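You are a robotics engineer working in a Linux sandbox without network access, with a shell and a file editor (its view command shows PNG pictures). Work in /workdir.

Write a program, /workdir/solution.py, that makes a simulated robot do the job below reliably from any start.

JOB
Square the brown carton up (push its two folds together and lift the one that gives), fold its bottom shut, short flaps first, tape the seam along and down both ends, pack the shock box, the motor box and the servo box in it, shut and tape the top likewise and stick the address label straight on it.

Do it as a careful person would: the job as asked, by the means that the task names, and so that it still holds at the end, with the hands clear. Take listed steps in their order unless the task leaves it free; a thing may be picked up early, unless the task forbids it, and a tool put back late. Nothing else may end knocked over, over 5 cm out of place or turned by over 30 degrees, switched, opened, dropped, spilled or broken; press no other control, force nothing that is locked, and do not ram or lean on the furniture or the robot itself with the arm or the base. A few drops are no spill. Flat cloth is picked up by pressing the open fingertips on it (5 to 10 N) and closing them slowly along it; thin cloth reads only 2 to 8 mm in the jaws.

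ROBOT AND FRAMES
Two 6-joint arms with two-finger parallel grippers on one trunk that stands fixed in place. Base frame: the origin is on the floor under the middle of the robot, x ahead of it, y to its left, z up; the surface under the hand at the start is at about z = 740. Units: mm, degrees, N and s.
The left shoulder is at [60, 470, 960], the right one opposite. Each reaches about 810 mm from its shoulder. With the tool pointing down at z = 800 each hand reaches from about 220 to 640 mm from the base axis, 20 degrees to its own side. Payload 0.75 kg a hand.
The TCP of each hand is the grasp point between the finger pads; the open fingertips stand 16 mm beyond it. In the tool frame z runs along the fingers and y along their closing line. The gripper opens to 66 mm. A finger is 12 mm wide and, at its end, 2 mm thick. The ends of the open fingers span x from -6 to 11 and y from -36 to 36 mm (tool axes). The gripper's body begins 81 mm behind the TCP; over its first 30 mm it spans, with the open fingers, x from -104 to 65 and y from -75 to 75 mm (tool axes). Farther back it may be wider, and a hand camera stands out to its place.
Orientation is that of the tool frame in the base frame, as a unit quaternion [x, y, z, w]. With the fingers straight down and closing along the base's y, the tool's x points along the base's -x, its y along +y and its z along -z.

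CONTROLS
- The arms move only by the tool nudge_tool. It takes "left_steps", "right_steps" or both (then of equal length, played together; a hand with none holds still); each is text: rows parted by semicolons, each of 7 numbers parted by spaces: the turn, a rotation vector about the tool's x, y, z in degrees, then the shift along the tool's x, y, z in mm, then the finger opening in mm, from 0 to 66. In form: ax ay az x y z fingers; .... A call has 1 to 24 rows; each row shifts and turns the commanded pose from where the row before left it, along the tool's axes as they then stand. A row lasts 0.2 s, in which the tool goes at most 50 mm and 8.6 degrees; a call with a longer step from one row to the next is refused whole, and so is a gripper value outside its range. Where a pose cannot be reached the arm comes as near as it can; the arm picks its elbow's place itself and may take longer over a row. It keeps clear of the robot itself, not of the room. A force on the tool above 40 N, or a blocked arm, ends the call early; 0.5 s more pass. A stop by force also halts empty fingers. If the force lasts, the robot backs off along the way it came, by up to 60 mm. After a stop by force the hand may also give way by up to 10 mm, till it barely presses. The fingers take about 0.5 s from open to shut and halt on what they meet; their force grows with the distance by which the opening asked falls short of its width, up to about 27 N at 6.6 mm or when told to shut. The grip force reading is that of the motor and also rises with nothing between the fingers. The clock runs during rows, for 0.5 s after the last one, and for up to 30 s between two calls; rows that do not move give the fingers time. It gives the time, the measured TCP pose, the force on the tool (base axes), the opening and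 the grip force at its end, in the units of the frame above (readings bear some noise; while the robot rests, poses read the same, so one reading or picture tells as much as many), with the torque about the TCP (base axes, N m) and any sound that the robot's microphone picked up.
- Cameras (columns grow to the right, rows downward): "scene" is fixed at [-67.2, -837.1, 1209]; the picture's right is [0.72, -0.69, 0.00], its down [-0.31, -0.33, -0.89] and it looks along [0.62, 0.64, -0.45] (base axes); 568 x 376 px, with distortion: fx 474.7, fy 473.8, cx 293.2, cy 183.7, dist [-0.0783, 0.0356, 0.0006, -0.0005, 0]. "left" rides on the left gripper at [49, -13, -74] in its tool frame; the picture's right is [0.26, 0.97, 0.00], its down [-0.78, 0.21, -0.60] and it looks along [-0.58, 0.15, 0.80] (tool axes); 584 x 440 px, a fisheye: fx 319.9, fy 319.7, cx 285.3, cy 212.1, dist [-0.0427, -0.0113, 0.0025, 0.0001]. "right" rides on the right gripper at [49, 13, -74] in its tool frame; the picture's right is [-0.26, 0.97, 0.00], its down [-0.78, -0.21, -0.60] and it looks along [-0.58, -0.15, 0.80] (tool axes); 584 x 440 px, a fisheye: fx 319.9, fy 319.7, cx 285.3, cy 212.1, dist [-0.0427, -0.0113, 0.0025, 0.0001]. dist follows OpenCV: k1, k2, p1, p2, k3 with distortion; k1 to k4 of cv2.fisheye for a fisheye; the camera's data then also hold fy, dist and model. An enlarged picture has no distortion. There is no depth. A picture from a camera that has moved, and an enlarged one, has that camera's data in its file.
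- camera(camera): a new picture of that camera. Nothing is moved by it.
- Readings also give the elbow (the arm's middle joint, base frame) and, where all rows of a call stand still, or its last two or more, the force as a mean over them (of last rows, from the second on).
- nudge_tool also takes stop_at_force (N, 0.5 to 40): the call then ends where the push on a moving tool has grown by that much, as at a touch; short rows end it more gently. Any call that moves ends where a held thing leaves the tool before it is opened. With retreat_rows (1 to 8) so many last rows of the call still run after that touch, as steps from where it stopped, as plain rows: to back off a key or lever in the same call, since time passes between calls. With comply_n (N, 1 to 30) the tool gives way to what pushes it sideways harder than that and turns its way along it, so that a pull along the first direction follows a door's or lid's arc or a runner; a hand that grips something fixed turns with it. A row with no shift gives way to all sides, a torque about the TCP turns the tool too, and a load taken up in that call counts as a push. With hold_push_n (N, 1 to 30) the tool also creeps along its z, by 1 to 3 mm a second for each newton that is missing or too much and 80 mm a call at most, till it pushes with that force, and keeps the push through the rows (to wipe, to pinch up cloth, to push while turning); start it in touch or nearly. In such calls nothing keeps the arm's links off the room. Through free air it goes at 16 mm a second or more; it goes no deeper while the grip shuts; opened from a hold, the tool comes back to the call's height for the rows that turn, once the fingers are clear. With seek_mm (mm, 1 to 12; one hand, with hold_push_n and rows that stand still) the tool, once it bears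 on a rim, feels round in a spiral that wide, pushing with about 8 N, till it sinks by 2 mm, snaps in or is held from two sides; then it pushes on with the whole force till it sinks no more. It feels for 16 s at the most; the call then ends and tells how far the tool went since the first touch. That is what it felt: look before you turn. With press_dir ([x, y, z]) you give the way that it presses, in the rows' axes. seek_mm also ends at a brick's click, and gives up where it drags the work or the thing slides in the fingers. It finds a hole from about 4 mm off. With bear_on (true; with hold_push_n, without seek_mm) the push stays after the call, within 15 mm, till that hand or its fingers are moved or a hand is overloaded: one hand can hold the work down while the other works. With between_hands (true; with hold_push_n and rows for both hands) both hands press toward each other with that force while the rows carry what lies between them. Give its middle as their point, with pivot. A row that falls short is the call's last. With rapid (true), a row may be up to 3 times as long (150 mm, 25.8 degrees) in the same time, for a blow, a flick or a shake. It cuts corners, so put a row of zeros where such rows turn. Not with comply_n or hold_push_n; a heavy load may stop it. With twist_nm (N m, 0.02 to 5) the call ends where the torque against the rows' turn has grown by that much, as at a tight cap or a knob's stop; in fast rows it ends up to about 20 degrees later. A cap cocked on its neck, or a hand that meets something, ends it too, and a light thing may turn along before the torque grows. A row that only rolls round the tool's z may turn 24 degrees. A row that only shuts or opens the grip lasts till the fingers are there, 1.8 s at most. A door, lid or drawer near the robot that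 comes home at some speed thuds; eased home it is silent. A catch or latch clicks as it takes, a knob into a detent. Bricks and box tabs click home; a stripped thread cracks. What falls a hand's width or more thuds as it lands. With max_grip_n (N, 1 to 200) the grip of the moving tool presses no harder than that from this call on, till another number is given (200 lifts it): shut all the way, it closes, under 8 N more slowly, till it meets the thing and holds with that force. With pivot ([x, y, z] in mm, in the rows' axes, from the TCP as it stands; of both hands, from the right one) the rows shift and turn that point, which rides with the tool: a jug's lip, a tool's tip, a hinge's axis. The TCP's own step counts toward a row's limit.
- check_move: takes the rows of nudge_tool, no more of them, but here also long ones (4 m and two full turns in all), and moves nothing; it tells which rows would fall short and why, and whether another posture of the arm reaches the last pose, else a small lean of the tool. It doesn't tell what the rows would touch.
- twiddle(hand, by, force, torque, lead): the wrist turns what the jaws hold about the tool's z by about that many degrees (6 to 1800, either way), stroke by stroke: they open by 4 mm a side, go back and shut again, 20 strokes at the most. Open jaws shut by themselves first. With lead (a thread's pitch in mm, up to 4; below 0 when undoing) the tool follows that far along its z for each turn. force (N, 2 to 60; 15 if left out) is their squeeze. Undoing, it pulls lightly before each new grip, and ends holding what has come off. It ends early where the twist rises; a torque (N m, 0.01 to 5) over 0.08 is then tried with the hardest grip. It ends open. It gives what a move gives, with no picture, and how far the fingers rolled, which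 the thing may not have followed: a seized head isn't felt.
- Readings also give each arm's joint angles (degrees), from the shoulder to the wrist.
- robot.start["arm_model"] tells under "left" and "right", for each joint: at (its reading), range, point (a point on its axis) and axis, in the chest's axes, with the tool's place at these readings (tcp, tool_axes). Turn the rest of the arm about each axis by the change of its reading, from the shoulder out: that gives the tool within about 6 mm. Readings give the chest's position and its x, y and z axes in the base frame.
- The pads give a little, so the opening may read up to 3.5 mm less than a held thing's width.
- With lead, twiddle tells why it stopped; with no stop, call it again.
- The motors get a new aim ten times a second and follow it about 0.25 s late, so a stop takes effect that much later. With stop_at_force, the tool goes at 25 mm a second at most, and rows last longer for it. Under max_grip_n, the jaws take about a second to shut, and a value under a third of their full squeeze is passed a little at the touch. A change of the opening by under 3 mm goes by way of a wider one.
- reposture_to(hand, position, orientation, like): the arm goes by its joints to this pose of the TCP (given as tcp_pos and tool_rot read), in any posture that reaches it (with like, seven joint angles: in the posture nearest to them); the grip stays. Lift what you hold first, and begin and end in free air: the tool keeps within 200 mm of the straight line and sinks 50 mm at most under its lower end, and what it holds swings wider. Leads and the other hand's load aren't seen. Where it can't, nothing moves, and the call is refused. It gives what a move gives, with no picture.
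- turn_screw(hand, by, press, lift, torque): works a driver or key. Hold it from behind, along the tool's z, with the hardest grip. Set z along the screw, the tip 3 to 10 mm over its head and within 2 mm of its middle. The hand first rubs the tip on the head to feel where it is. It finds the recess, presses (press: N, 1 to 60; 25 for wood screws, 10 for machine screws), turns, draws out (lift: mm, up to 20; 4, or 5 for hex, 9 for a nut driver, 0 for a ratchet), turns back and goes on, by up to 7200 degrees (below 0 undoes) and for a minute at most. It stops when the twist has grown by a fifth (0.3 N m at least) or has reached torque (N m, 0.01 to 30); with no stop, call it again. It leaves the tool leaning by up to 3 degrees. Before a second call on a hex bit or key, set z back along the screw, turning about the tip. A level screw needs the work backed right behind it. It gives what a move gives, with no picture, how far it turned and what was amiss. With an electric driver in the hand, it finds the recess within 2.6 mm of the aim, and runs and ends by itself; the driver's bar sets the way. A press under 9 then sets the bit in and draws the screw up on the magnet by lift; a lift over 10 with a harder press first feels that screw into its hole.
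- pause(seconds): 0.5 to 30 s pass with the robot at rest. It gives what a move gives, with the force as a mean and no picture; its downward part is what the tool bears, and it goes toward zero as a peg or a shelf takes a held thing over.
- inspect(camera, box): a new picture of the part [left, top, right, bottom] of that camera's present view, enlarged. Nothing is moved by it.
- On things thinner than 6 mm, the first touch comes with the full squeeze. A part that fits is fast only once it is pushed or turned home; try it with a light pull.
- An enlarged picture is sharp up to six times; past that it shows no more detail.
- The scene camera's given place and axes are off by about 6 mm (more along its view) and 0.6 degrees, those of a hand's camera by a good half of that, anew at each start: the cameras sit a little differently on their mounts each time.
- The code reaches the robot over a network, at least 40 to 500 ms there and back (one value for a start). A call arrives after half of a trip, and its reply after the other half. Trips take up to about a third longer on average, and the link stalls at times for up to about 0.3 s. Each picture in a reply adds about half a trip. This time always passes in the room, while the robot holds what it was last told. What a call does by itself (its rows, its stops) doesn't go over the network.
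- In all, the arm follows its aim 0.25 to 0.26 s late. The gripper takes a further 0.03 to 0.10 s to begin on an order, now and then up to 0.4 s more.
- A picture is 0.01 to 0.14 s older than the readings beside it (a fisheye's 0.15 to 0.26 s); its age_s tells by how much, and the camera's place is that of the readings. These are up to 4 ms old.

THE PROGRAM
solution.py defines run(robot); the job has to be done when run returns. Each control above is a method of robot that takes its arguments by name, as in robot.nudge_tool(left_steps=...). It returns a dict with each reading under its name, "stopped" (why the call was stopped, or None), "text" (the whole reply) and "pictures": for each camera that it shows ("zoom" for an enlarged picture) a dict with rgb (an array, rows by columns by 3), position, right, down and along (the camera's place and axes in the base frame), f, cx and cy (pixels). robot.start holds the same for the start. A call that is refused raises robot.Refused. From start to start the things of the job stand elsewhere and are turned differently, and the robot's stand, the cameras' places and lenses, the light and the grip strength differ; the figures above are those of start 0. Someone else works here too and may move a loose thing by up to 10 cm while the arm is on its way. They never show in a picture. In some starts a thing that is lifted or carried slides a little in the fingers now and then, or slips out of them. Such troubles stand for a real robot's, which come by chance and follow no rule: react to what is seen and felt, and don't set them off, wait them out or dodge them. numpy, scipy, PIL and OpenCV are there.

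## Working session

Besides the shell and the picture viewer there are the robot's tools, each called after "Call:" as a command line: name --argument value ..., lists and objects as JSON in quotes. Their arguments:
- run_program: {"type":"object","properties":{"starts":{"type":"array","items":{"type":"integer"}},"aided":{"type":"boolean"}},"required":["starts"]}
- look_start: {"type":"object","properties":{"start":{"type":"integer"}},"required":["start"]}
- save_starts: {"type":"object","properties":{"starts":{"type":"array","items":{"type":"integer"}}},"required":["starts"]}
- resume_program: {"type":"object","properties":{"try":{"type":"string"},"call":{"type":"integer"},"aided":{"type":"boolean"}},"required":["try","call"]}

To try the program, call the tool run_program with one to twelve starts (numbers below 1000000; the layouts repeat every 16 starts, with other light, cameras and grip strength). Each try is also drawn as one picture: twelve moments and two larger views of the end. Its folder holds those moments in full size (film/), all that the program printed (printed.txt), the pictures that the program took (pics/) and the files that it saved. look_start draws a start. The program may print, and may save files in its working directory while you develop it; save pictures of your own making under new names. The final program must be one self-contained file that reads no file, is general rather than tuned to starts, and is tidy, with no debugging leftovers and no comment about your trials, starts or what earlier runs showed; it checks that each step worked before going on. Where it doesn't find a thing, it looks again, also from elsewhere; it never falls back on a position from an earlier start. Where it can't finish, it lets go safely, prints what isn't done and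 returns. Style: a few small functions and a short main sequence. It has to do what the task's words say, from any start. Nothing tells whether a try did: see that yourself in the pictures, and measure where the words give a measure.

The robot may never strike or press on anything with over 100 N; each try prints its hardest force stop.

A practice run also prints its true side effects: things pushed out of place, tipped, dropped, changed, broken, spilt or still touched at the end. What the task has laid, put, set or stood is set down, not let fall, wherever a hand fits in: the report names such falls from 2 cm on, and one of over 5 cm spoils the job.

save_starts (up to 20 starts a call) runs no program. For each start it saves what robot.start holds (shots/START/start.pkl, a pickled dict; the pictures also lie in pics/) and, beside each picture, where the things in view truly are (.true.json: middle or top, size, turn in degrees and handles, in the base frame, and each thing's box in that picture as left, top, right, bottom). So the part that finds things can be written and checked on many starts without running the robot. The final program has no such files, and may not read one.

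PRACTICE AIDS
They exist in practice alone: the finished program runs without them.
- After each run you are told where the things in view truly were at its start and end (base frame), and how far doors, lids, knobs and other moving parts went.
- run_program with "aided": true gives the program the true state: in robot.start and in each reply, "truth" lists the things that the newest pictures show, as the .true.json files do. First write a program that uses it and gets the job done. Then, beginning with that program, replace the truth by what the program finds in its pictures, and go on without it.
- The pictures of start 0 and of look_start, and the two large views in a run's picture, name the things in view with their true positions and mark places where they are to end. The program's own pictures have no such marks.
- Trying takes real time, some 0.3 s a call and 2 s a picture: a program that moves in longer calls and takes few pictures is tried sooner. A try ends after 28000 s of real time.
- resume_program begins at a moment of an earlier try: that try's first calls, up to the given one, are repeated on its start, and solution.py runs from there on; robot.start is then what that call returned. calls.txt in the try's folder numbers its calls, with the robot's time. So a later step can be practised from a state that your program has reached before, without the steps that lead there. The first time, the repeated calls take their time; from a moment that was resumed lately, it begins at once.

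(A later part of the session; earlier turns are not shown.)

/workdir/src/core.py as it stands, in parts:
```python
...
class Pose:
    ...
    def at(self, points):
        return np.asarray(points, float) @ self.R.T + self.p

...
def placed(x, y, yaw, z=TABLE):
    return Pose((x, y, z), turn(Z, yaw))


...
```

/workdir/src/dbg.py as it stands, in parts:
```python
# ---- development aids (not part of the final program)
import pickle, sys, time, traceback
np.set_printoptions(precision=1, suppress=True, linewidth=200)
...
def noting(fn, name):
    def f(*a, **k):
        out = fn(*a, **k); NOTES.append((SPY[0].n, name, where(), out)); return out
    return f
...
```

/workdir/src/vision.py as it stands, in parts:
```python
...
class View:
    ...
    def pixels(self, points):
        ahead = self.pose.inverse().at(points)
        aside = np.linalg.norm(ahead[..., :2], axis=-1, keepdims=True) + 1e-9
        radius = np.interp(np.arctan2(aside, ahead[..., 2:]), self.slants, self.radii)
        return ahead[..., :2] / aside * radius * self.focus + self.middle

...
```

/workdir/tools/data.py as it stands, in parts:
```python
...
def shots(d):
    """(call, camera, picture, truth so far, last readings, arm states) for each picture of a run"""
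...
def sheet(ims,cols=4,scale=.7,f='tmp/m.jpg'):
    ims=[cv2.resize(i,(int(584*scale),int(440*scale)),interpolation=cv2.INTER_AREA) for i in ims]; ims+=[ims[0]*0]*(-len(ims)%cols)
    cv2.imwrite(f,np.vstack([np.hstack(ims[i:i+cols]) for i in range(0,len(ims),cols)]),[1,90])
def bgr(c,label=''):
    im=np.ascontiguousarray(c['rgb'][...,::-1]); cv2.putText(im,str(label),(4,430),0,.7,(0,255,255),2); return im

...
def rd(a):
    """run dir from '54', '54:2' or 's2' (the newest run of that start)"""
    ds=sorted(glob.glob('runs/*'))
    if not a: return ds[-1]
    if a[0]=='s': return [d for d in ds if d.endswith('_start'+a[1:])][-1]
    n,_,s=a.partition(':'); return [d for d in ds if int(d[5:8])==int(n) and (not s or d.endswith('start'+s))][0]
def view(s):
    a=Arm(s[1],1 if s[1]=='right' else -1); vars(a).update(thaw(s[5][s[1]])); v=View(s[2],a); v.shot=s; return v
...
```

View /workdir/tmp/m.jpg

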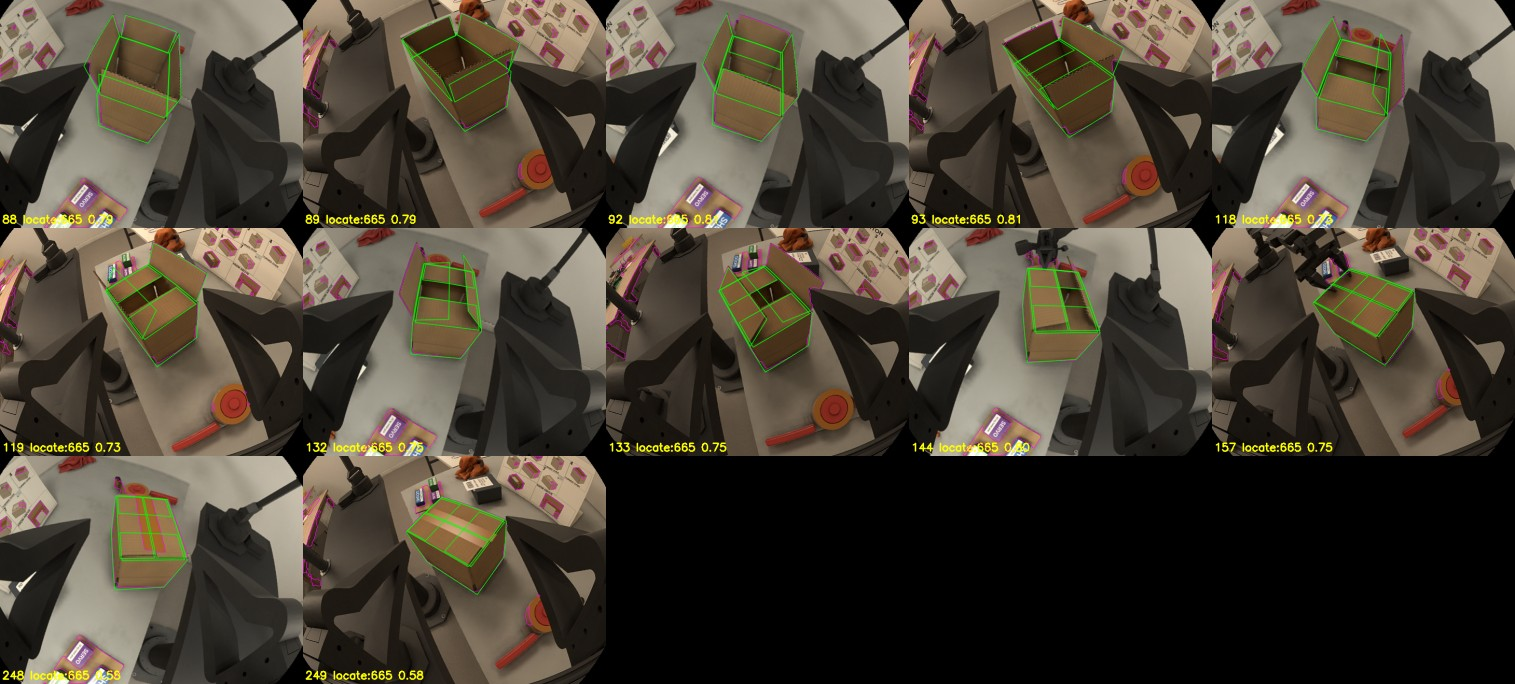

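```bash
cd /workdir && sed -i 's/NOTES.append((SPY\[0\].n, name, where(), out))/NOTES.append((SPY[0].n, name, where(), copy.deepcopy(out)))/; s/^import pickle, sys/import copy, pickle, sys/' src/dbg.py; python3 tools/v.py 56:2 m 160 246 | cut -c1-150; python3 - <<'E'
import sys; sys.path.insert(0,'tools')
from data import *
S=shots(rd('56:2')); want=(171,174,176,192,194,198,200,204,206,208,222,224,230,232,234,248,249)
sheet([bgr(s[2],s[0]) for s in S if s[0] in want][:20],5,.6); print([s[0] for s in S if 160<s[0]<250])
E
```

```text
161 303s travel:287 take_gun:932 R[ 414 -566 902] e[0.1 0.4 1.9] a1 g55.0 f[ 1 -1 2]
162 306s take_gun:933 R[ 414 -566 752] e[1.2 0.8 1.8] a1 g55.0 f[ 1 -1 2]
163 308s take_gun:934 R[ 414 -566 752] e[ 0.8 0.5 -0.3] a1 g23.6 f[0 0 1]
164 313s take_gun:936 R[ 458 -558 864] e[-3.3 0. -3.7] a0 g22.4 f[ 0 0 -7]
165 314s take_gun:937 R[ 458 -558 864] e[-3. -0.1 -3.4] a0 g21.9 f[ 0 0 -6]
166 316s take_gun:938 R[ 414 -566 1002] e[-2.4 -0.8 -1.3] a0 g21.9 f[ 0 0 -6]
167 322s travel:287 take_gun:942 R[ 461 -502 1061] e[-1. -0.6 -0.5] a0 g21.9 f[ 2 0 -6]
168 327s travel:287 take_gun:942 R[ 483 -446 1120] e[-1.4 -0.8 0.4] a0 g21.9 f[ 5 -1 -2]
169 330s travel:287 take_gun:942 R[ 488 -427 1144] e[-1.6 -1.1 -1. ] a1 g21.9 f[ 6 -3 -2]
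172 333s travel:287 take_gun:942 R[ 489 -424 1134] e[-2.3 -0. -0. ] a0 g21.9 f[-4 0 -8]
175 336s roll:955 run_tape:964 R[ 480 -416 1019] e[-2.2 0.5 1.3] a1 g21.9 f[ 0 0 -1]
177 338s roll:955 until:959 R[ 474 -405 1019] e[-2. 0.5 -0.4] a1 g21.9 f[ 6 -1 -4]
179 339s roll:955 until:959 R[ 472 -401 1019] e[-1.1 -0.7 0.1] a1 g21.9 f[ 6 -1 -3]
181 340s roll:955 until:959 R[ 470 -398 1019] e[-0.5 -2.8 0.9] a1 g21.9 f[ 7 -2 -3]
183 340s roll:955 until:959 R[ 468 -394 1019] e[ 0.1 -5.3 0.9] a1 g21.9 f[ 7 -3 -4]
185 341s roll:955 until:959 R[ 466 -391 1019] e[ 0.4 -6.9 1.1] a1 g21.9 f[ 7 -2 -2]
187 343s roll:955 until:959 R[ 465 -387 1019] e[ 1.4 -7.8 1.4] a1 g21.9 f[ 7 -4 -3]
189 344s roll:955 until:959 R[ 463 -384 1019] e[ 1.5 -9.4 1.5] a2 g21.8 f[ 5 -4 -4]
191 344s roll:955 until:959 R[ 461 -380 1019] e[ 2. -9.7 1.4] a2 g22.1 f[ 7 -5 -3]
193 348s roll:955 run_tape:966 R[ 462 -383 1097] e[-1.8 -1.2 4.2] a1 g23.0 f[-4 -2 -5]
195 350s roll:955 run_tape:967 R[ 458 -375 1094] e[-1.7 0.8 3.1] a1 g21.7 f[ 3 0 -2]
197 352s roll:955 run_tape:968 R[ 453 -364 1086] e[-2.3 -1.3 3.8] a1 g21.7 f[ 6 -2 5]
199 355s roll:955 run_tape:969 R[ 414 -291 1088] e[-4.1 1.7 2.7] a1 g22.1 f[4 0 5]
201 358s run_tape:972 L[ 416 -135 942] e[ 0.3 3.5 -3. ] a1 g65.9 f[-6 8 0]
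202 360s run_tape:973 L[ 416 -135 920] e[-1.2 2.1 3.7] a3 g65.9 f[ 3 -2 17]
203 365s roll:955 run_tape:974 R[ 349 -171 1103] e[ 1.3 -2. 9.8] a2 g21.8 f[ 1 -3 8]
205 368s roll:955 run_tape:974 R[ 315 -106 1099] e[ 2.3 -3.5 3.2] a2 g22.1 f[-1 -5 3]
207 374s roll:955 run_tape:975 R[ 272 -25 1072] e[-2.4 -1.3 -0.4] a1 g21.6 f[-1 -8 -7]
209 378s roll:955 run_tape:975 R[ 258 1 1014] e[-1.7 0.2 -0.8] a1 g21.6 f[ 1 -2 -3]
211 379s roll:955 until:959 R[ 260 -2 1014] e[-2.9 0.3 -3. ] a1 g21.6 f[ 0 12 -5]
213 380s roll:955 until:959 R[ 262 -6 1014] e[-2. 0.2 -2.3] a1 g21.6 f[ 0 11 -4]
215 381s roll:955 until:959 R[ 264 -9 1014] e[-1.8 0.9 -1.9] a1 g21.6 f[ 0 11 -4]
217 382s roll:955 until:959 R[ 266 -13 1014] e[-2.8 1.4 -1.3] a1 g21.6 f[ 0 12 -5]
219 383s roll:955 until:959 R[ 268 -17 1014] e[-4.6 2.8 -1.5] a1 g21.7 f[-1 12 -4]
221 384s roll:955 until:959 R[ 270 -20 1014] e[-6.2 4. -0.8] a1 g22.1 f[-1 12 -4]
223 385s roll:955 until:959 R[ 271 -24 1014] e[-7.5 4.8 -1.2] a1 g22.1 f[ 0 12 -5]
225 386s roll:955 until:959 R[ 273 -27 1014] e[-8.9 4.9 -2.5] a1 g22.6 f[-1 12 -5]
227 389s roll:955 run_tape:977 R[275 -30 970] e[-6.4 2.4 1.1] a1 g23.2 f[-2 5 0]
229 391s roll:955 until:959 R[286 -51 990] e[-14.5 9.9 2.2] a2 g23.2 f[-2 16 -1]
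231 393s roll:955 run_tape:979 R[ 286 -52 1016] e[-1.8 0.7 -2.2] a1 g22.8 f[ 1 8 -4]
233 398s roll:955 run_tape:980 R[ 449 -358 1156] e[-2.5 0.6 0.6] a1 g21.7 f[-5 0 -9]
235 400s roll:955 run_tape:980 R[ 494 -442 1162] e[-2.6 0.2 0.2] a1 g21.6 f[-5 1 -7]
237 406s travel:287 put_gun_back:987 R[ 475 -497 1091] e[-1.9 -0.4 3.1] a1 g21.6 f[-1 0 -4]
238 411s travel:287 put_gun_back:987 R[ 431 -553 1020] e[-1.6 -0.9 3.1] a0 g21.6 f[ 0 0 -2]
239 413s travel:287 put_gun_back:987 R[ 415 -567 1002] e[-2.1 -1.4 3. ] a0 g21.6 f[ 0 0 -2]
240 418s put_gun_back:988 R[ 427 -564 808] e[ 0.3 -1.5 2.9] a0 g21.7 f[1 0 1]
241 420s put_gun_back:988 R[ 415 -567 752] e[ 0.8 -1.1 3.2] a1 g21.6 f[ 2 -1 1]
242 421s put_gun_back:989 R[ 415 -567 752] e[ 0. -0.9 1.7] a0 g54.6 f[0 1 1]
243 423s put_gun_back:990 R[ 415 -567 952] e[-2.5 -1.4 1.4] a0 g54.6 f[ 1 0 -4]
244 426s seal:998 L[ 386 -65 1020] e[-0.5 0.3 -4. ] a1 g65.7 f[ 6 -7 0]
245 432s travel:287 locate:663 L[ 489 -9 1151] e[-0.3 -0.3 -4.7] a1 g65.7 f[ 3 -7 0] R[ 333 -459 1134] e[-3.3 1.1 2.7] a1 g66.2 f[ 4 -3 0]
246 437s travel:287 locate:663 L[ 349 -8 1134] e[ 0.1 1.3 -2.2] a0 g65.7 f[ 4 -6 0] R[ 333 -459 1134] e[-3.7 1.3 2.6] a1 g66.2 f[ 3 -2 0]
[171, 174, 176, 178, 180, 182, 184, 186, 188, 190, 192, 194, 196, 198, 200, 204, 206, 208, 210, 212, 214, 216, 218, 220, 222, 224, 226, 228, 230, 232, 234, 236, 248, 249]
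```

View /workdir/tmp/m.jpg

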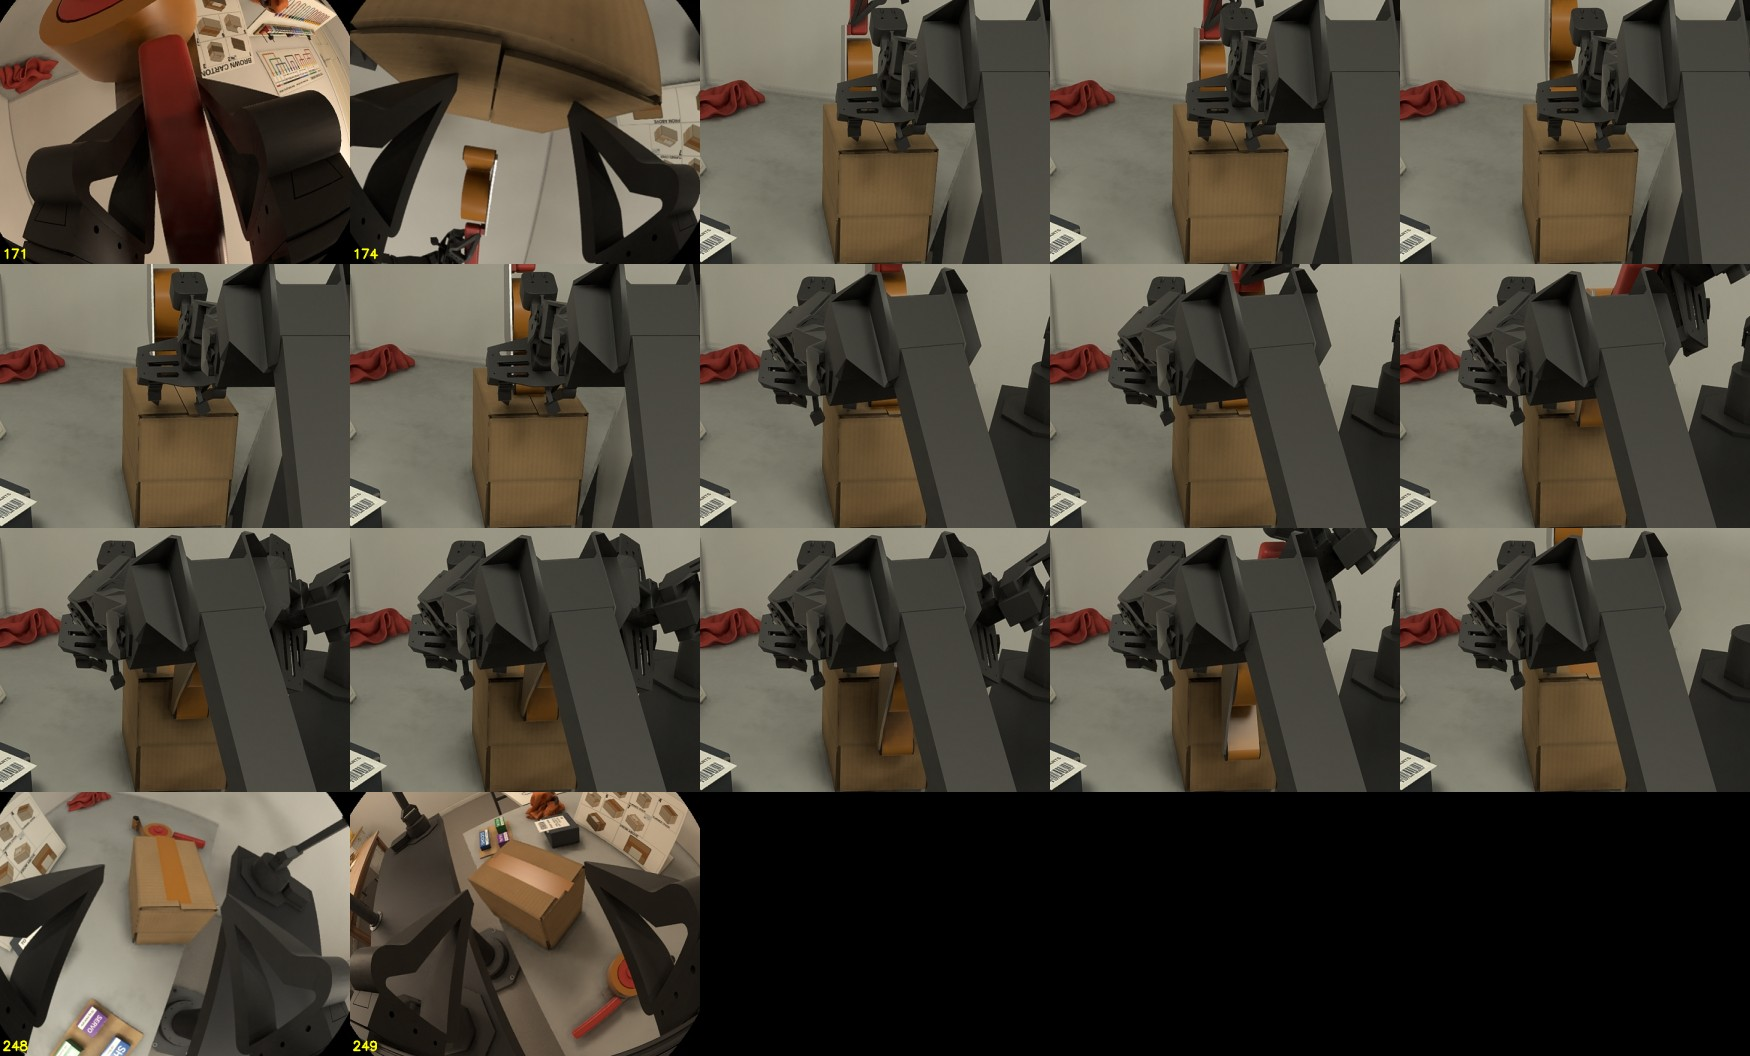

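```bash
cd /workdir && sed -n 8,52p src/e1_050.py | cut -c1-330; ls runs | tail -22 | tr '\n' ' '; for r in 048 049 050 051; do echo; echo $r; grep -v "^ *$" runs/${r}_*/printed.txt | grep -E "heard|gun|roller|until|True|False" | cut -c1-170 | head -14; done
```

```text
def gun(W,u,z,lam,v=0):
    gx=-Z*cos(lam)-X*sin(lam); gy=-X*cos(lam)+Z*sin(lam)
    return W@Pose((u,v,z),np.column_stack([gx,gy,np.cross(gx,gy)]))@Pose(-ROLLER)
def gripof(gam): return Pose((42,0,-15.7),turn(Y,-gam))@Pose((3,0,-1.3),pointing(0,0,180),0)
def tellgun(g,B):
    pic(g)
    if "DRY" in globals(): return gripof(50)
    t=g.robot.truth["red tape gun"]; G=(g.right.pose@gripof(0).inverse()).inverse()
    h,c=G.at(t["handles"][0]),G.at(t["centre"]); d=c-h; gam=np.degrees(np.arctan2(-d[2],d[0])); tw=np.degrees(np.arcsin(d[1]/95.1))-10.7
    T=G.inverse()@Pose(h,turn(Y,gam)@turn(Z,tw))
    print(f"   gun gam {gam:.0f} twist {tw:.0f} roller in B",B.inverse().at(T.at(ROLLER)))
    return gripof(gam)
def carton(g):
    pic(g); t=g.robot.truth["brown carton"]; return g.W if "DRY" in globals() else placed(*t["centre"][:2],t["yaw"]+180,841)@Pose((-3,73,0))
def until(g,arm,poses,sound,push):
    for k,p in enumerate(poses):
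        g.move({arm:p},speed=5,spin=3,push={arm:push})
        if g.heard(sound): break
    return k
def main(g):
    L,R=g.arms; g.robot.quiet=g.robot.nobox=True; g.W=placed(378,-221,117,841)
    B=carton(g); F=end_of(g,B,L); B=B+Z*5
    grip=gripof(9); P=lambda *a:[gun(B,*p)@grip for p in a]; R.point=grip.inverse().at(ROLLER)
    u=-135+4*until(g,R,P(*[(u,-60,-12) for u in range(-135,-90,4)]),"rip",Z*4); print("touch",u); tellgun(g,B)
    g.move({R:P((u+3,-58,-12),(u+3,-5,-12),(u+3,20,-14))},speed=5,push={R:B.R@(1,0,6)}); tellgun(g,B); pic(g,"left")
    g.move({R:P((u+17,20,-16))},speed=4,push={R:B.R@(0,0,5)}); tellgun(g,B)
    g.move({R:P((u+20,12,-16),(-75,12,-16))},speed=4,push={R:B.R@(0,0,-2)}); tellgun(g,B); pic(g,"left")
    g.move({R:P((5,12,-15))},speed=6,push={R:B.R@(1,0,-2)}); tellgun(g,B); pic(g,"left"); zoom(g,B.p)
    H=F@Pose((32,58,9),pointing(-22,50,0))@Pose((0,33,0),gap=66)
    g.move({L:[L.goal+Z*22,H+Z*22]},speed=10); g.move({L:H},speed=8,push={L:-Z*12}); pic(g,"left")
    g.move({R:P((60,12,5))},speed=6,spin=4,push={R:B.R@(0,0,-2)}); tellgun(g,B); pic(g,"left")
    g.move({R:P((95,12,25))},speed=6,spin=4,push={R:B.R@(0,0,-2)}); tellgun(g,B); pic(g,"left")
    g.move({R:P((112,15,38),(136,12,50),(136,-28,55))},speed=4,spin=4,push={R:Z*4}); tellgun(g,B); zoom(g,B.p); pic(g,"left")
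    u=132-4*until(g,R,P(*[(u,-28,55) for u in range(132,92,-4)]),"rip",Z*4); print("touch",u); tellgun(g,B)
    g.move({R:P((u-3,-30,55),(u-3,-72,55))},speed=4,push={R:B.R@(-1,0,3)}); tellgun(g,B); zoom(g,B.p)
    print("cut",until(g,R,P(*[(u-3,-72,lam) for lam in (45,38,31,24,17,10)]),"snap",B.R@(-1,0,3))); tellgun(g,B)
    g.move({R:R.goal+B.R@(40,0,5)},speed=6,push={R:Z*4}); tellgun(g,B); zoom(g,B.at((105,0,-30)),100)
    g.move({R:P((170,50,25),(0,60,0),(-180,80,-10))},speed=20,push={R:Z*4})
    G=placed(340,-477,-4,769)@gripof(0)@Pose(R=turn(Z,6),gap=0)
    g.travel({R:[G+Z*230,G]},speed=25,spin=6,push={R:Z*4}); tellgun(g,B)
    g.move({R:[G+Z*170]},speed=20,push={R:Z*4}); g.move({R:[G+Z*10,G]},speed=10); g.grip(R,55); g.move({R:G.opened(55)+Z*200}); pic(g,"right"); R.point=np.zeros(3)
    g.move({L:[L.goal+Z*35,L.goal+(-40,120,120)]},speed=15); zoom(g,B.p,120)
    g.travel({R:B@Pose((0,-40,150),pointing(-90,15),66)}); pic(g,"right")
    t=g.robot.truth["address label"]; A=placed(*t["centre"][:2],t["yaw"]+90,815)
    B=carton(g); D=end_of(g,B,L)@Pose((104,18,7))
051_start1 051_start11 051_start13 051_start15 051_start2 051_start3 051_start4 051_start5 051_start6 051_start7 051_start9 052_start0 052_start13 052_start15 052_start7 053_start0 054_start2 055_start2 056_start0 056_start15 056_start2 056_start6 
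048
404   T: label[585 154 815]y-96.0t0 carton[ 445 -184  792]y-63.0t90 btf=83 bw=93 fbf=90 ftf=78 ltf=89 lw=87 rtf=92 rw=87 leaflet[ 819 -148  873]y-83.0t0 feeder[611 151 77

049
403   T: label[585 154 815]y-96.0t0 carton[ 445 -184  792]y-63.0t90 btf=90 bw=93 fbf=90 ftf=90 ltf=90 lw=87 rtf=92 rw=87 feeder[611 151 777]y-96.0t0 gun[ 469 -443 1039]y-
407   T: gun[ 488 -423 1012]y127.0t88
   gun gam 9 twist -1 roller in B [-145.7    2.6   42.2]
411   T: leaflet[ 819 -148  873]y-83.0t0 gun[ 488 -420  914]y120.0t89
   gun gam 9 twist -1 roller in B [-143.6   -3.6  -56.4]
413   T: gun[ 481 -407  911]y120.0t89
   gun gam 9 twist -1 roller in B [-128.3   -1.8  -58.9]
415   T: gun[ 480 -404  990]y119.0t89
   gun gam 8 twist -1 roller in B [-117.4   -1.6   25.2]
418   T: gun[ 479 -400  988]y118.0t90
   gun gam 9 twist -1 roller in B [-112.9   -4.6   23.6]
419 main r [475 -371 1030] e[6.6 -17.1 -0.9] r[-5 -2 -2] F[8 -7 1] g22.1 heard: rip
420   T: gun[ 465 -388  980]y124.0t89
   gun gam 8 twist 2 roller in B [-117.3    1.9    1.9]

050
412   T: label[585 154 815]y-96.0t0 carton[ 445 -184  792]y-63.0t90 btf=82 bw=93 fbf=90 ftf=75 ltf=89 lw=87 rtf=92 rw=87 leaflet[ 819 -148  873]y-83.0t0 feeder[611 151 77
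418 until r [456 -471 796] e[-24.5 -92.8 -168.3] r[-14 25 -24] F[2 0 14] g0.0 right hand out of reach, approached as far as the arm can: row 1 (row 1: joint 4, 6 at its e

051
```

```bash
cd /workdir && for r in 036 037 038 039 040 041; do echo "== $r"; grep -v "^ *$" runs/${r}_*/printed.txt | grep -B2 -A2 -E "heard" | grep -v " T: " | cut -c1-140 | head -22; done; sed -n '/^def main/,$p' src/e1_039.py | cut -c1-260 | head -24
```

```text
== 036
123 main r [456 -462 1031] e[0.6 -7.8 -1. ] r[-1 0 -1] F[6 -6 -2] g21.5
124 main r [455 -457 1030] e[-0.7 -2.2 -1.5] r[0 0 0] F[5 -8 -2] g22.2 heard: rip
   gun gam 42 twist 2 roller in B [-123.2    1.5  -47.9] []
126 main r [452 -445 1075] e[-1.8 1.7 -2.2] r[1 1 0] F[3 -4 -8] g22.4 heard: rip
   gun gam 44 twist 5 roller in B [-124.8   -0.9  -12.2] []
== 037
123 main r [454 -442 1052] e[0.3 2.7 -0.7] r[1 1 -1] F[4 -1 -3] g21.5
124 main r [449 -420 1053] e[2.9 -8.  0.8] r[-2 -1 0] F[6 -5 -3] g21.5
125 main r [448 -417 1053] e[1.6 -4.4 0.6] r[-1 0 0] F[6 -3 -2] g21.9 heard: rip
   gun gam 42 twist 1 roller in B [-123.    -2.9  -45. ] []
127 main r [448 -415 1095] e[1.7 -3.2 2.5] r[0 0 -1] F[2 -3 -8] g22.2 heard: rip
   gun gam 43 twist 3 roller in B [-122.3   -5.1   -3.1] []
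--
   gun gam 43 twist 0 roller in B [-72.8  -3.3  32.3] []
133 main r [439 -392 1092] e[-4.9 7.8 -5.5] r[1 2 0] F[5 -2 1] g21.6 heard: rip
   gun gam 43 twist -1 roller in B [-58.1   3.7  12.6] []
136 main r [419 -311 1092] e[-6.9 5.6 -5.7] r[1 2 0] F[0 -1 1] g21.6 heard: rip, rip, rip
   gun gam 43 twist -0 roller in B [22.5  8.3 11.7] []
== 038
144 main l [318 -181 943] e[-3.1 -0.5 -6.2] r[0 0 -1] F[1 -10 -4] g0.0
145 main l [319 -181 926] e[-2. -0.5 6.7] r[-1 0 0] F[0 -2 15] g0.0
146 main r [398 -187 1117] e[-0.1 -3.7 -2.9] r[0 1 -1] F[-2 -4 -1] g22.0 heard: rip, rip, rip
147 main r [388 -141 1119] e[-0.5 -2.3 -4.5] r[0 1 0] F[-1 -6 -2] g22.0 heard: rip
   gun gam 43 twist -2 roller in B [97.6  1.5 12.3] []
--
   gun gam 43 twist -2 roller in B [135.8   1.6 -11.9] []
154 main r [357 -16 1045] e[-5.5 2.7 13.6] r[-2 -1 2] F[-2 1 8] g21.7 heard: snap, rip, snap
   gun gam 42 twist -2 roller in B [118.4   3.5 -31.1] []
== 039
== 040
== 041
def main(g):
    L,R=g.arms
    t=g.robot.truth["inside"]; B=placed(*t["top"][:2],t["yaw"]+180,919)
    grip=tellgun(g,B); R.point=grip.inverse().at(ROLLER)
    P=lambda *a:[gun(B,*p)@grip for p in a]
    g.move({R:P((170,40,12),(0,50,0),(-160,50,-10))},speed=20,push={R:Z*4})
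    G=placed(340,-477,-4,769)@gripof(0)@Pose(R=turn(Z,6),gap=0)
    g.travel({R:[G+Z*230,G]},speed=25,spin=6,push={R:Z*4}); tellgun(g,B)
    g.move({R:[G+Z*170]},speed=20,push={R:Z*4}); g.move({R:[G+Z*10,G]},speed=10); pic(g,"right"); g.grip(R,55); g.move({R:G.opened(55)+Z*200}); pic(g,"right"); R.point=np.zeros(3)
    g.move({L:L.goal+B.R@(10,0,35)},speed=10)
    g.travel({L:B@Pose((170,0,20),pointing(180,75,180),66)}); pic(g,"left"); zoom(g,B.at((105,0,-10)),60)
    g.move({L:B@Pose((20,0,90),pointing(180,65,180),66)}); pic(g,"left")
    g.travel({R:B@Pose((-170,0,40),pointing(0,60,180),66)}); pic(g,"right"); g.robot.inspect(camera="right",box=[150,40,410,300])
```

```bash
cd /workdir && sed -n '/^def main/,$p' src/e1_037.py | cut -c1-300 | head -14; echo; sed -n '/^def main/,$p' src/e1_038.py | cut -c1-300 | head -16;  grep -v "^ *$" runs/037_*/printed.txt | grep -v " T: " | cut -c1-120 | head -16; grep -v "^ *$" runs/038_*/printed.txt | grep -v " T: " | cut -c1-120 | sed -n 6,22p; ls runs/03[4-9]_*/pics | grep png | grep -v 000_ | tr '\n' ' '
```

```text
def main(g):
    L,R=g.arms
    t=g.robot.truth["inside"]; B=placed(*t["top"][:2],t["yaw"]+180,919)
    grip=tellgun(g,B); R.point=grip.inverse().at(ROLLER)
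    P=lambda *a:[gun(B,*p)@grip for p in a]
    g.move({R:P((-145,-45,-12))},push={R:Z*4})
    g.move({R:P((-135,-45,-12),(-112,-45,-12))},speed=5,push={R:Z*4}); g.move({R:P((-112,-45,-12))*2},push={R:B.R@(2,0,4)}); tellgun(g,B)
    g.move({R:P((-112,-5,-12))},speed=5,push={R:B.R@(2,0,8)}); tellgun(g,B)
    g.move({R:P((-110,24,-14))},speed=5,push={R:B.R@(2,0,8)}); tellgun(g,B)
    g.move({R:P((-95,22,-18))},speed=4,push={R:B.R@(3,0,6)}); tellgun(g,B)
    g.move({R:P((-90,12,-20),(-75,12,-20))},speed=4,push={R:B.R@(3,0,-4)}); tellgun(g,B); pic(g,"left")
    g.move({R:P((10,12,-20))},speed=6,push={R:B.R@(3,0,-4)}); tellgun(g,B); pic(g,"left"); zoom(g,B.p)

def main(g):
    L,R=g.arms
    t=g.robot.truth["inside"]; B=placed(*t["top"][:2],t["yaw"]+180,919)
    grip=tellgun(g,B); R.point=grip.inverse().at(ROLLER)
    P=lambda *a:[gun(B,*p)@grip for p in a]
    g.move({L:L.goal+B.R@(10,0,25)},speed=10)
    H=B@Pose((70,60,0),axes((-cos(33)*cos(35),-sin(33),-cos(33)*sin(35)),Z),0)
    g.travel({L:[H+Z*30,H]}); g.move({L:H},speed=8,push={L:-Z*10})
    g.move({R:P((60,12,-5),(95,12,10))},speed=6,push={R:B.R@(0,0,-3)}); tellgun(g,B)
    g.move({R:P((110,16,20),(128,10,28),(130,-10,35))},speed=4,push={R:B.R@(0,0,3)}); tellgun(g,B); zoom(g,B.p)
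    g.move({R:P((116,-15,38),(116,-50,42))},speed=4,push={R:B.R@(-2,0,3)}); tellgun(g,B); zoom(g,B.p)
    for lam in (32,22,12):
        u=105+12.5*-sin(lam)+24.5*cos(lam)
        g.move({R:P((u,-50,lam))},speed=6,spin=3,push={R:B.R@(-3,0,3)}); tellgun(g,B); zoom(g,B.at((105,0,-30)),100)
    g.move({R:P((u,-62,12))},speed=4,spin=3,push={R:B.R@(-3,0,3)}); tellgun(g,B)
    g.move({R:P((u+35,-55,12))},speed=6,push={R:Z*4}); tellgun(g,B); zoom(g,B.at((105,0,-30)),100)
   gun gam 42 twist -1 roller in B [-141.3    0.7  -38.4] []
123 main r [454 -442 1052] e[0.3 2.7 -0.7] r[1 1 -1] F[4 -1 -3] g21.5
124 main r [449 -420 1053] e[2.9 -8.  0.8] r[-2 -1 0] F[6 -5 -3] g21.5
125 main r [448 -417 1053] e[1.6 -4.4 0.6] r[-1 0 0] F[6 -3 -2] g21.9 heard: rip
   gun gam 42 twist 1 roller in B [-123.    -2.9  -45. ] []
127 main r [448 -415 1095] e[1.7 -3.2 2.5] r[0 0 -1] F[2 -3 -8] g22.2 heard: rip
   gun gam 43 twist 3 roller in B [-122.3   -5.1   -3.1] []
129 main r [446 -408 1125] e[-1.4 7.9 6.3] r[3 1 -2] F[-3 0 -8] g21.7
   gun gam 43 twist 0 roller in B [-90.4  -7.4  35.9] []
131 main r [445 -403 1116] e[-2.1 10.5 4.9] r[4 1 -1] F[0 1 -2] g21.7
   gun gam 43 twist 0 roller in B [-72.8  -3.3  32.3] []
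133 main r [439 -392 1092] e[-4.9 7.8 -5.5] r[1 2 0] F[5 -2 1] g21.6 heard: rip
   gun gam 43 twist -1 roller in B [-58.1   3.7  12.6] []
136 main r [419 -311 1092] e[-6.9 5.6 -5.7] r[1 2 0] F[0 -1 1] g21.6 heard: rip, rip, rip
   gun gam 43 twist -0 roller in B [22.5  8.3 11.7] []
147 main r [388 -141 1119] e[-0.5 -2.3 -4.5] r[0 1 0] F[-1 -6 -2] g22.0 heard: rip
   gun gam 43 twist -2 roller in B [97.6  1.5 12.3] []
149 main r [369 -53 1109] e[-0.7 -0.3 -3.7] r[0 1 0] F[-2 -9 -7] g22.0
150 main r [363 -26 1080] e[-0.9 -0.6 -3.3] r[0 1 0] F[-2 -9 -7] g22.0
   gun gam 43 twist -2 roller in B [135.8   1.6 -11.9] []
154 main r [357 -16 1045] e[-5.5 2.7 13.6] r[-2 -1 2] F[-2 1 8] g21.7 heard: snap, rip, snap
   gun gam 42 twist -2 roller in B [118.4   3.5 -31.1] []
157 main r [370 -47 1041] e[1.2 -1.8 -6. ] r[-1 1 -1] F[3 12 -4] g21.9
   gun gam 41 twist -3 roller in B [123.6   5.5 -53.5] []
160 main r [373 -72 1056] e[-1.4 0.3 -0.3] r[-1 0 0] F[1 12 1] g21.9
   gun gam 41 twist -3 roller in B [129.4   6.  -46.5] []
163 main r [378 -100 1066] e[-2.9 1.6 5. ] r[0 0 0] F[1 11 2] g21.9
   gun gam 41 twist -2 roller in B [136.4   4.2 -40.6] []
166 main r [380 -99 1063] e[-0.2 3.3 13.8] r[2 -1 0] F[-1 7 10] g22.2
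   gun gam 40 twist -3 roller in B [143.8   0.3 -43.7] []
168 main r [372 -68 1054] e[-0.7 -0.5 -2.2] r[0 0 -1] F[-2 -6 -6] g22.1
   gun gam 40 twist -3 roller in B [170.7   7.4 -51.5] []
103_zoom.png 109_left.png 111_right.png 114_scene.png 116_scene.png 117_zoom.png 119_zoom.png 123_zoom.png 125_zoom.png 127_left.png 130_left.png 131_right.png 132_zoom.png 134_zoom.png 141_right.png 143_right.png 145_right.png 149_right.png 155_right.png 156_scene.png 157_left.png 154_right.png 158_right.png 160_right.png 161_left.png 164_right.png 166_right.png 167_left.png 171_right.png 172_left.png 174_right.png 175_left.png 176_scene.png 177_zoom.png 163_scene.png 167_scene.png 169_scene.png 171_scene.png 173_scene.png 175_scene.png 176_left.png 178_scene.png 179_left.png 180_scene.png 181_zoom.png 184_zoom.png 187_scene.png 194_scene.png 197_scene.png 198_scene.png 199_zoom.png 201_scene.png 202_zoom.png 204_scene.png 205_zoom.png 207_scene.png 208_zoom.png 210_scene.png 211_zoom.png 213_scene.png 215_scene.png 216_zoom.png 218_zoom.png 221_scene.png 227_scene.png 230_right.png 233_right.png 236_left.png 237_scene.png 238_zoom.png 240_left.png 243_right.png 244_zoom.png 
```

```bash
cd /workdir && python3 - <<'E'
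import cv2,numpy as np,glob
f=lambda p:cv2.imread(glob.glob(p)[0])
def crop(im,x,y,w): return cv2.resize(im[max(0,y):y+int(w*.75),max(0,x):x+w],(584,440),interpolation=cv2.INTER_CUBIC)
ims=[f('runs/039*/pics/238_zoom.png'),f('runs/039*/pics/244_zoom.png'),f('runs/038*/pics/202_zoom.png'),f('runs/056_start2/pics/160_right.png'),crop(f('runs/056_start2/pics/249_right.png'),180,60,260),crop(f('runs/056_start6/pics/262_left.png'),150,30,260)]
ims=[cv2.resize(i,(584,440)) for i in ims]
cv2.imwrite('tmp/m.jpg',np.vstack([np.hstack(ims[:3]),np.hstack(ims[3:])]))
E
ls tmp/*.jpg tmp/*.png | head -30; ls runs/00[1-9]*/pics | grep zoom | tr '\n' ' '
```

```text
tmp/m.jpg
tmp/m025.jpg
tmp/top.jpg
001_zoom.json 001_zoom.png 002_zoom.json 002_zoom.png 003_zoom.json 003_zoom.png 004_zoom.json 004_zoom.png 005_zoom.json 005_zoom.png 006_zoom.json 006_zoom.png 007_zoom.json 007_zoom.png 008_zoom.json 008_zoom.png 009_zoom.json 009_zoom.png 010_zoom.json 010_zoom.png 001_zoom.json 001_zoom.png 002_zoom.json 002_zoom.png 003_zoom.json 003_zoom.png 004_zoom.json 004_zoom.png 005_zoom.json 005_zoom.png 002_zoom.json 002_zoom.png 003_zoom.json 003_zoom.png 011_zoom.json 011_zoom.png 013_zoom.json 013_zoom.png 015_zoom.json 015_zoom.png 018_zoom.json 018_zoom.png 020_zoom.json 020_zoom.png 022_zoom.json 022_zoom.png 025_zoom.json 025_zoom.png 027_zoom.json 027_zoom.png 030_zoom.json 030_zoom.png 032_zoom.json 032_zoom.png 010_zoom.json 010_zoom.png 012_zoom.json 012_zoom.png 014_zoom.json 014_zoom.png 017_zoom.json 017_zoom.png 019_zoom.json 019_zoom.png 022_zoom.json 022_zoom.png 024_zoom.json 024_zoom.png 027_zoom.json 027_zoom.png 029_zoom.json 029_zoom.png 003_zoom.json 003_zoom.png 006_zoom.json 006_zoom.png 007_zoom.json 007_zoom.png 009_zoom.json 009_zoom.png 018_zoom.json 018_zoom.png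 021_zoom.json 021_zoom.png 023_zoom.json 023_zoom.png 026_zoom.json 026_zoom.png 028_zoom.json 028_zoom.png 031_zoom.json 031_zoom.png 033_zoom.json 033_zoom.png 007_zoom.json 007_zoom.png 010_zoom.json 010_zoom.png 012_zoom.json 012_zoom.png 015_zoom.json 015_zoom.png 017_zoom.json 017_zoom.png 020_zoom.json 020_zoom.png 022_zoom.json 022_zoom.png 001_zoom.json 001_zoom.png 002_zoom.json 002_zoom.png 010_zoom.json 010_zoom.png 012_zoom.json 012_zoom.png 014_zoom.json 014_zoom.png 017_zoom.json 017_zoom.png 019_zoom.json 019_zoom.png 021_zoom.json 021_zoom.png Traceback (most recent call last):
  File "<stdin>", line 4, in <module>
  File "<stdin>", line 2, in <lambda>
IndexError: list index out of range
ls: cannot access 'tmp/*.png': No such file or directory
```

View /workdir/tmp/m.jpg

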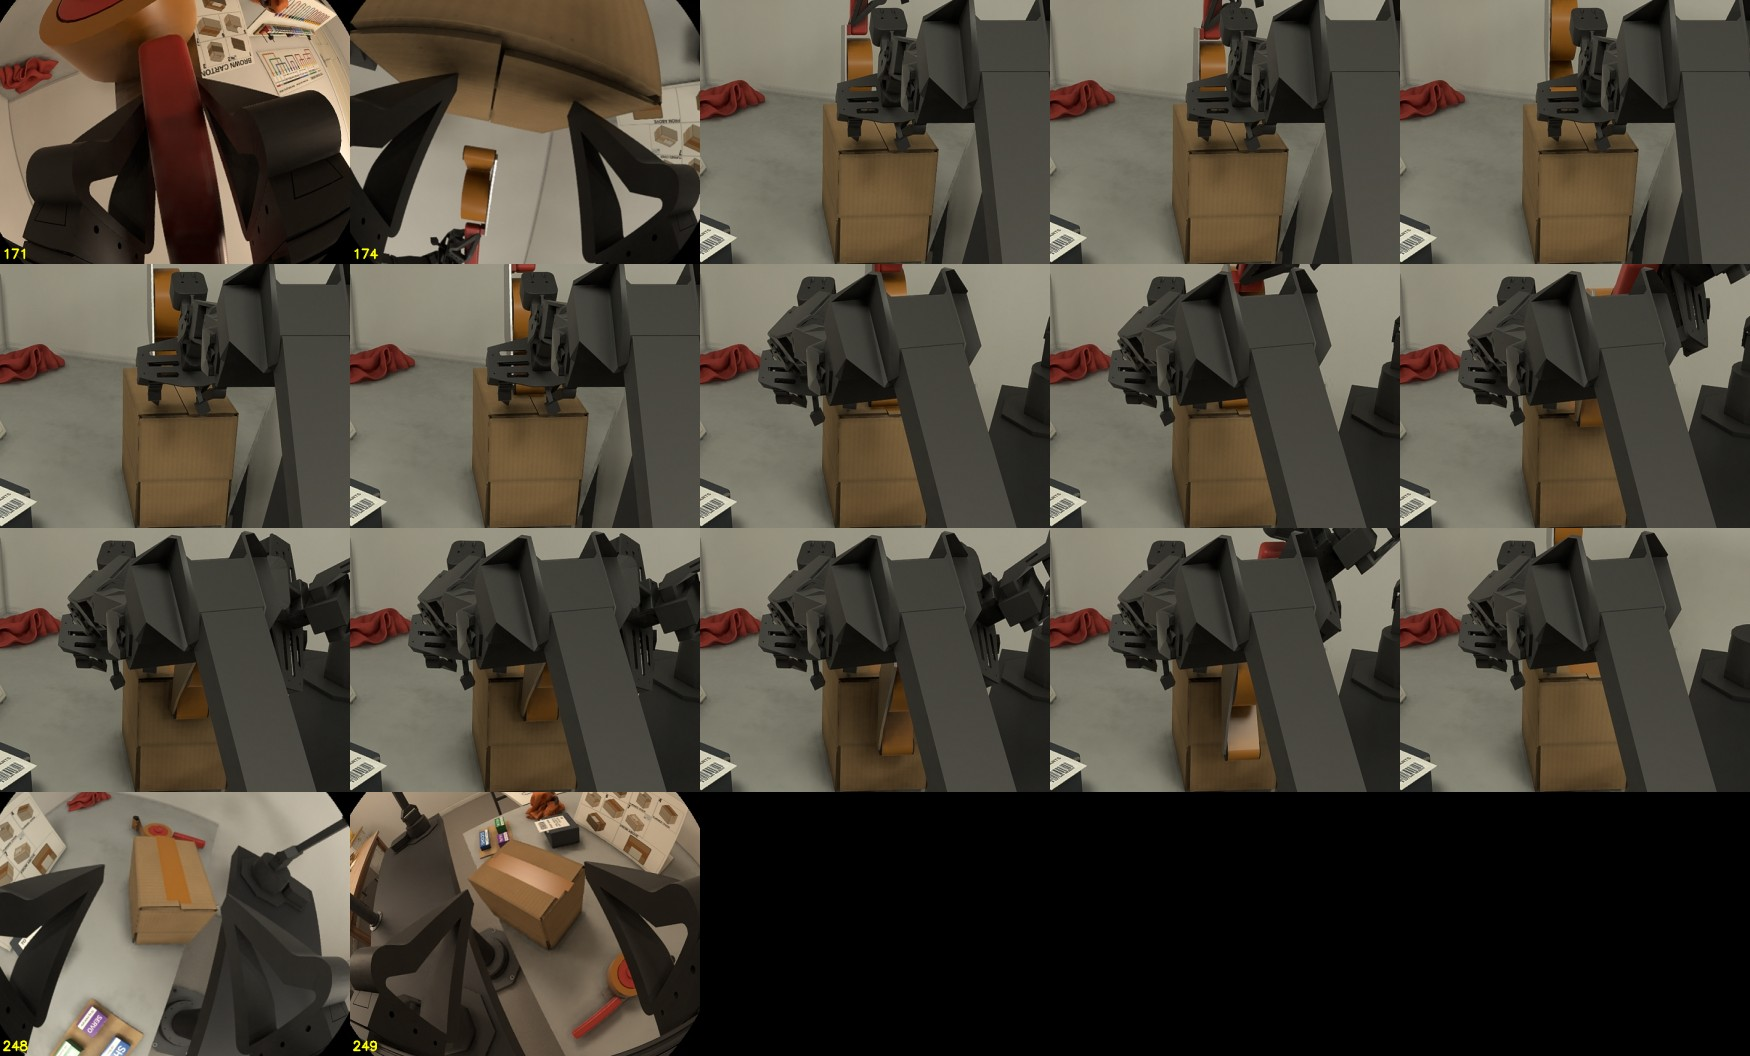

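```bash
cd /workdir && python3 - <<'E'
import sys; sys.path.insert(0,'tools')
from data import *
f=lambda p:cv2.imread(glob.glob(p)[0])
def crop(im,x,y,w): return cv2.resize(im[max(0,y):y+int(w*.75),max(0,x):x+w],(584,440),interpolation=cv2.INTER_CUBIC)
A={s[0]:s for s in shots(rd('56:2'))}; B={s[0]:s for s in shots(rd('56:6'))}
v=view(A[160]); u=v.pixels(placed(369.5,-569,3.6,769).at((205,-10,0))).astype(int)
ims=[f('runs/039*/pics/238_zoom.png'),f('runs/039*/pics/244_zoom.png'),f('runs/038*/pics/202_zoom.png'),crop(bgr(A[160][2]),u[0]-70,u[1]-55,140),crop(bgr(A[249][2]),180,60,260),crop(bgr(B[262][2]),150,30,260)]
sheet(ims,3,.9)
E
```

```text
(no output)
```

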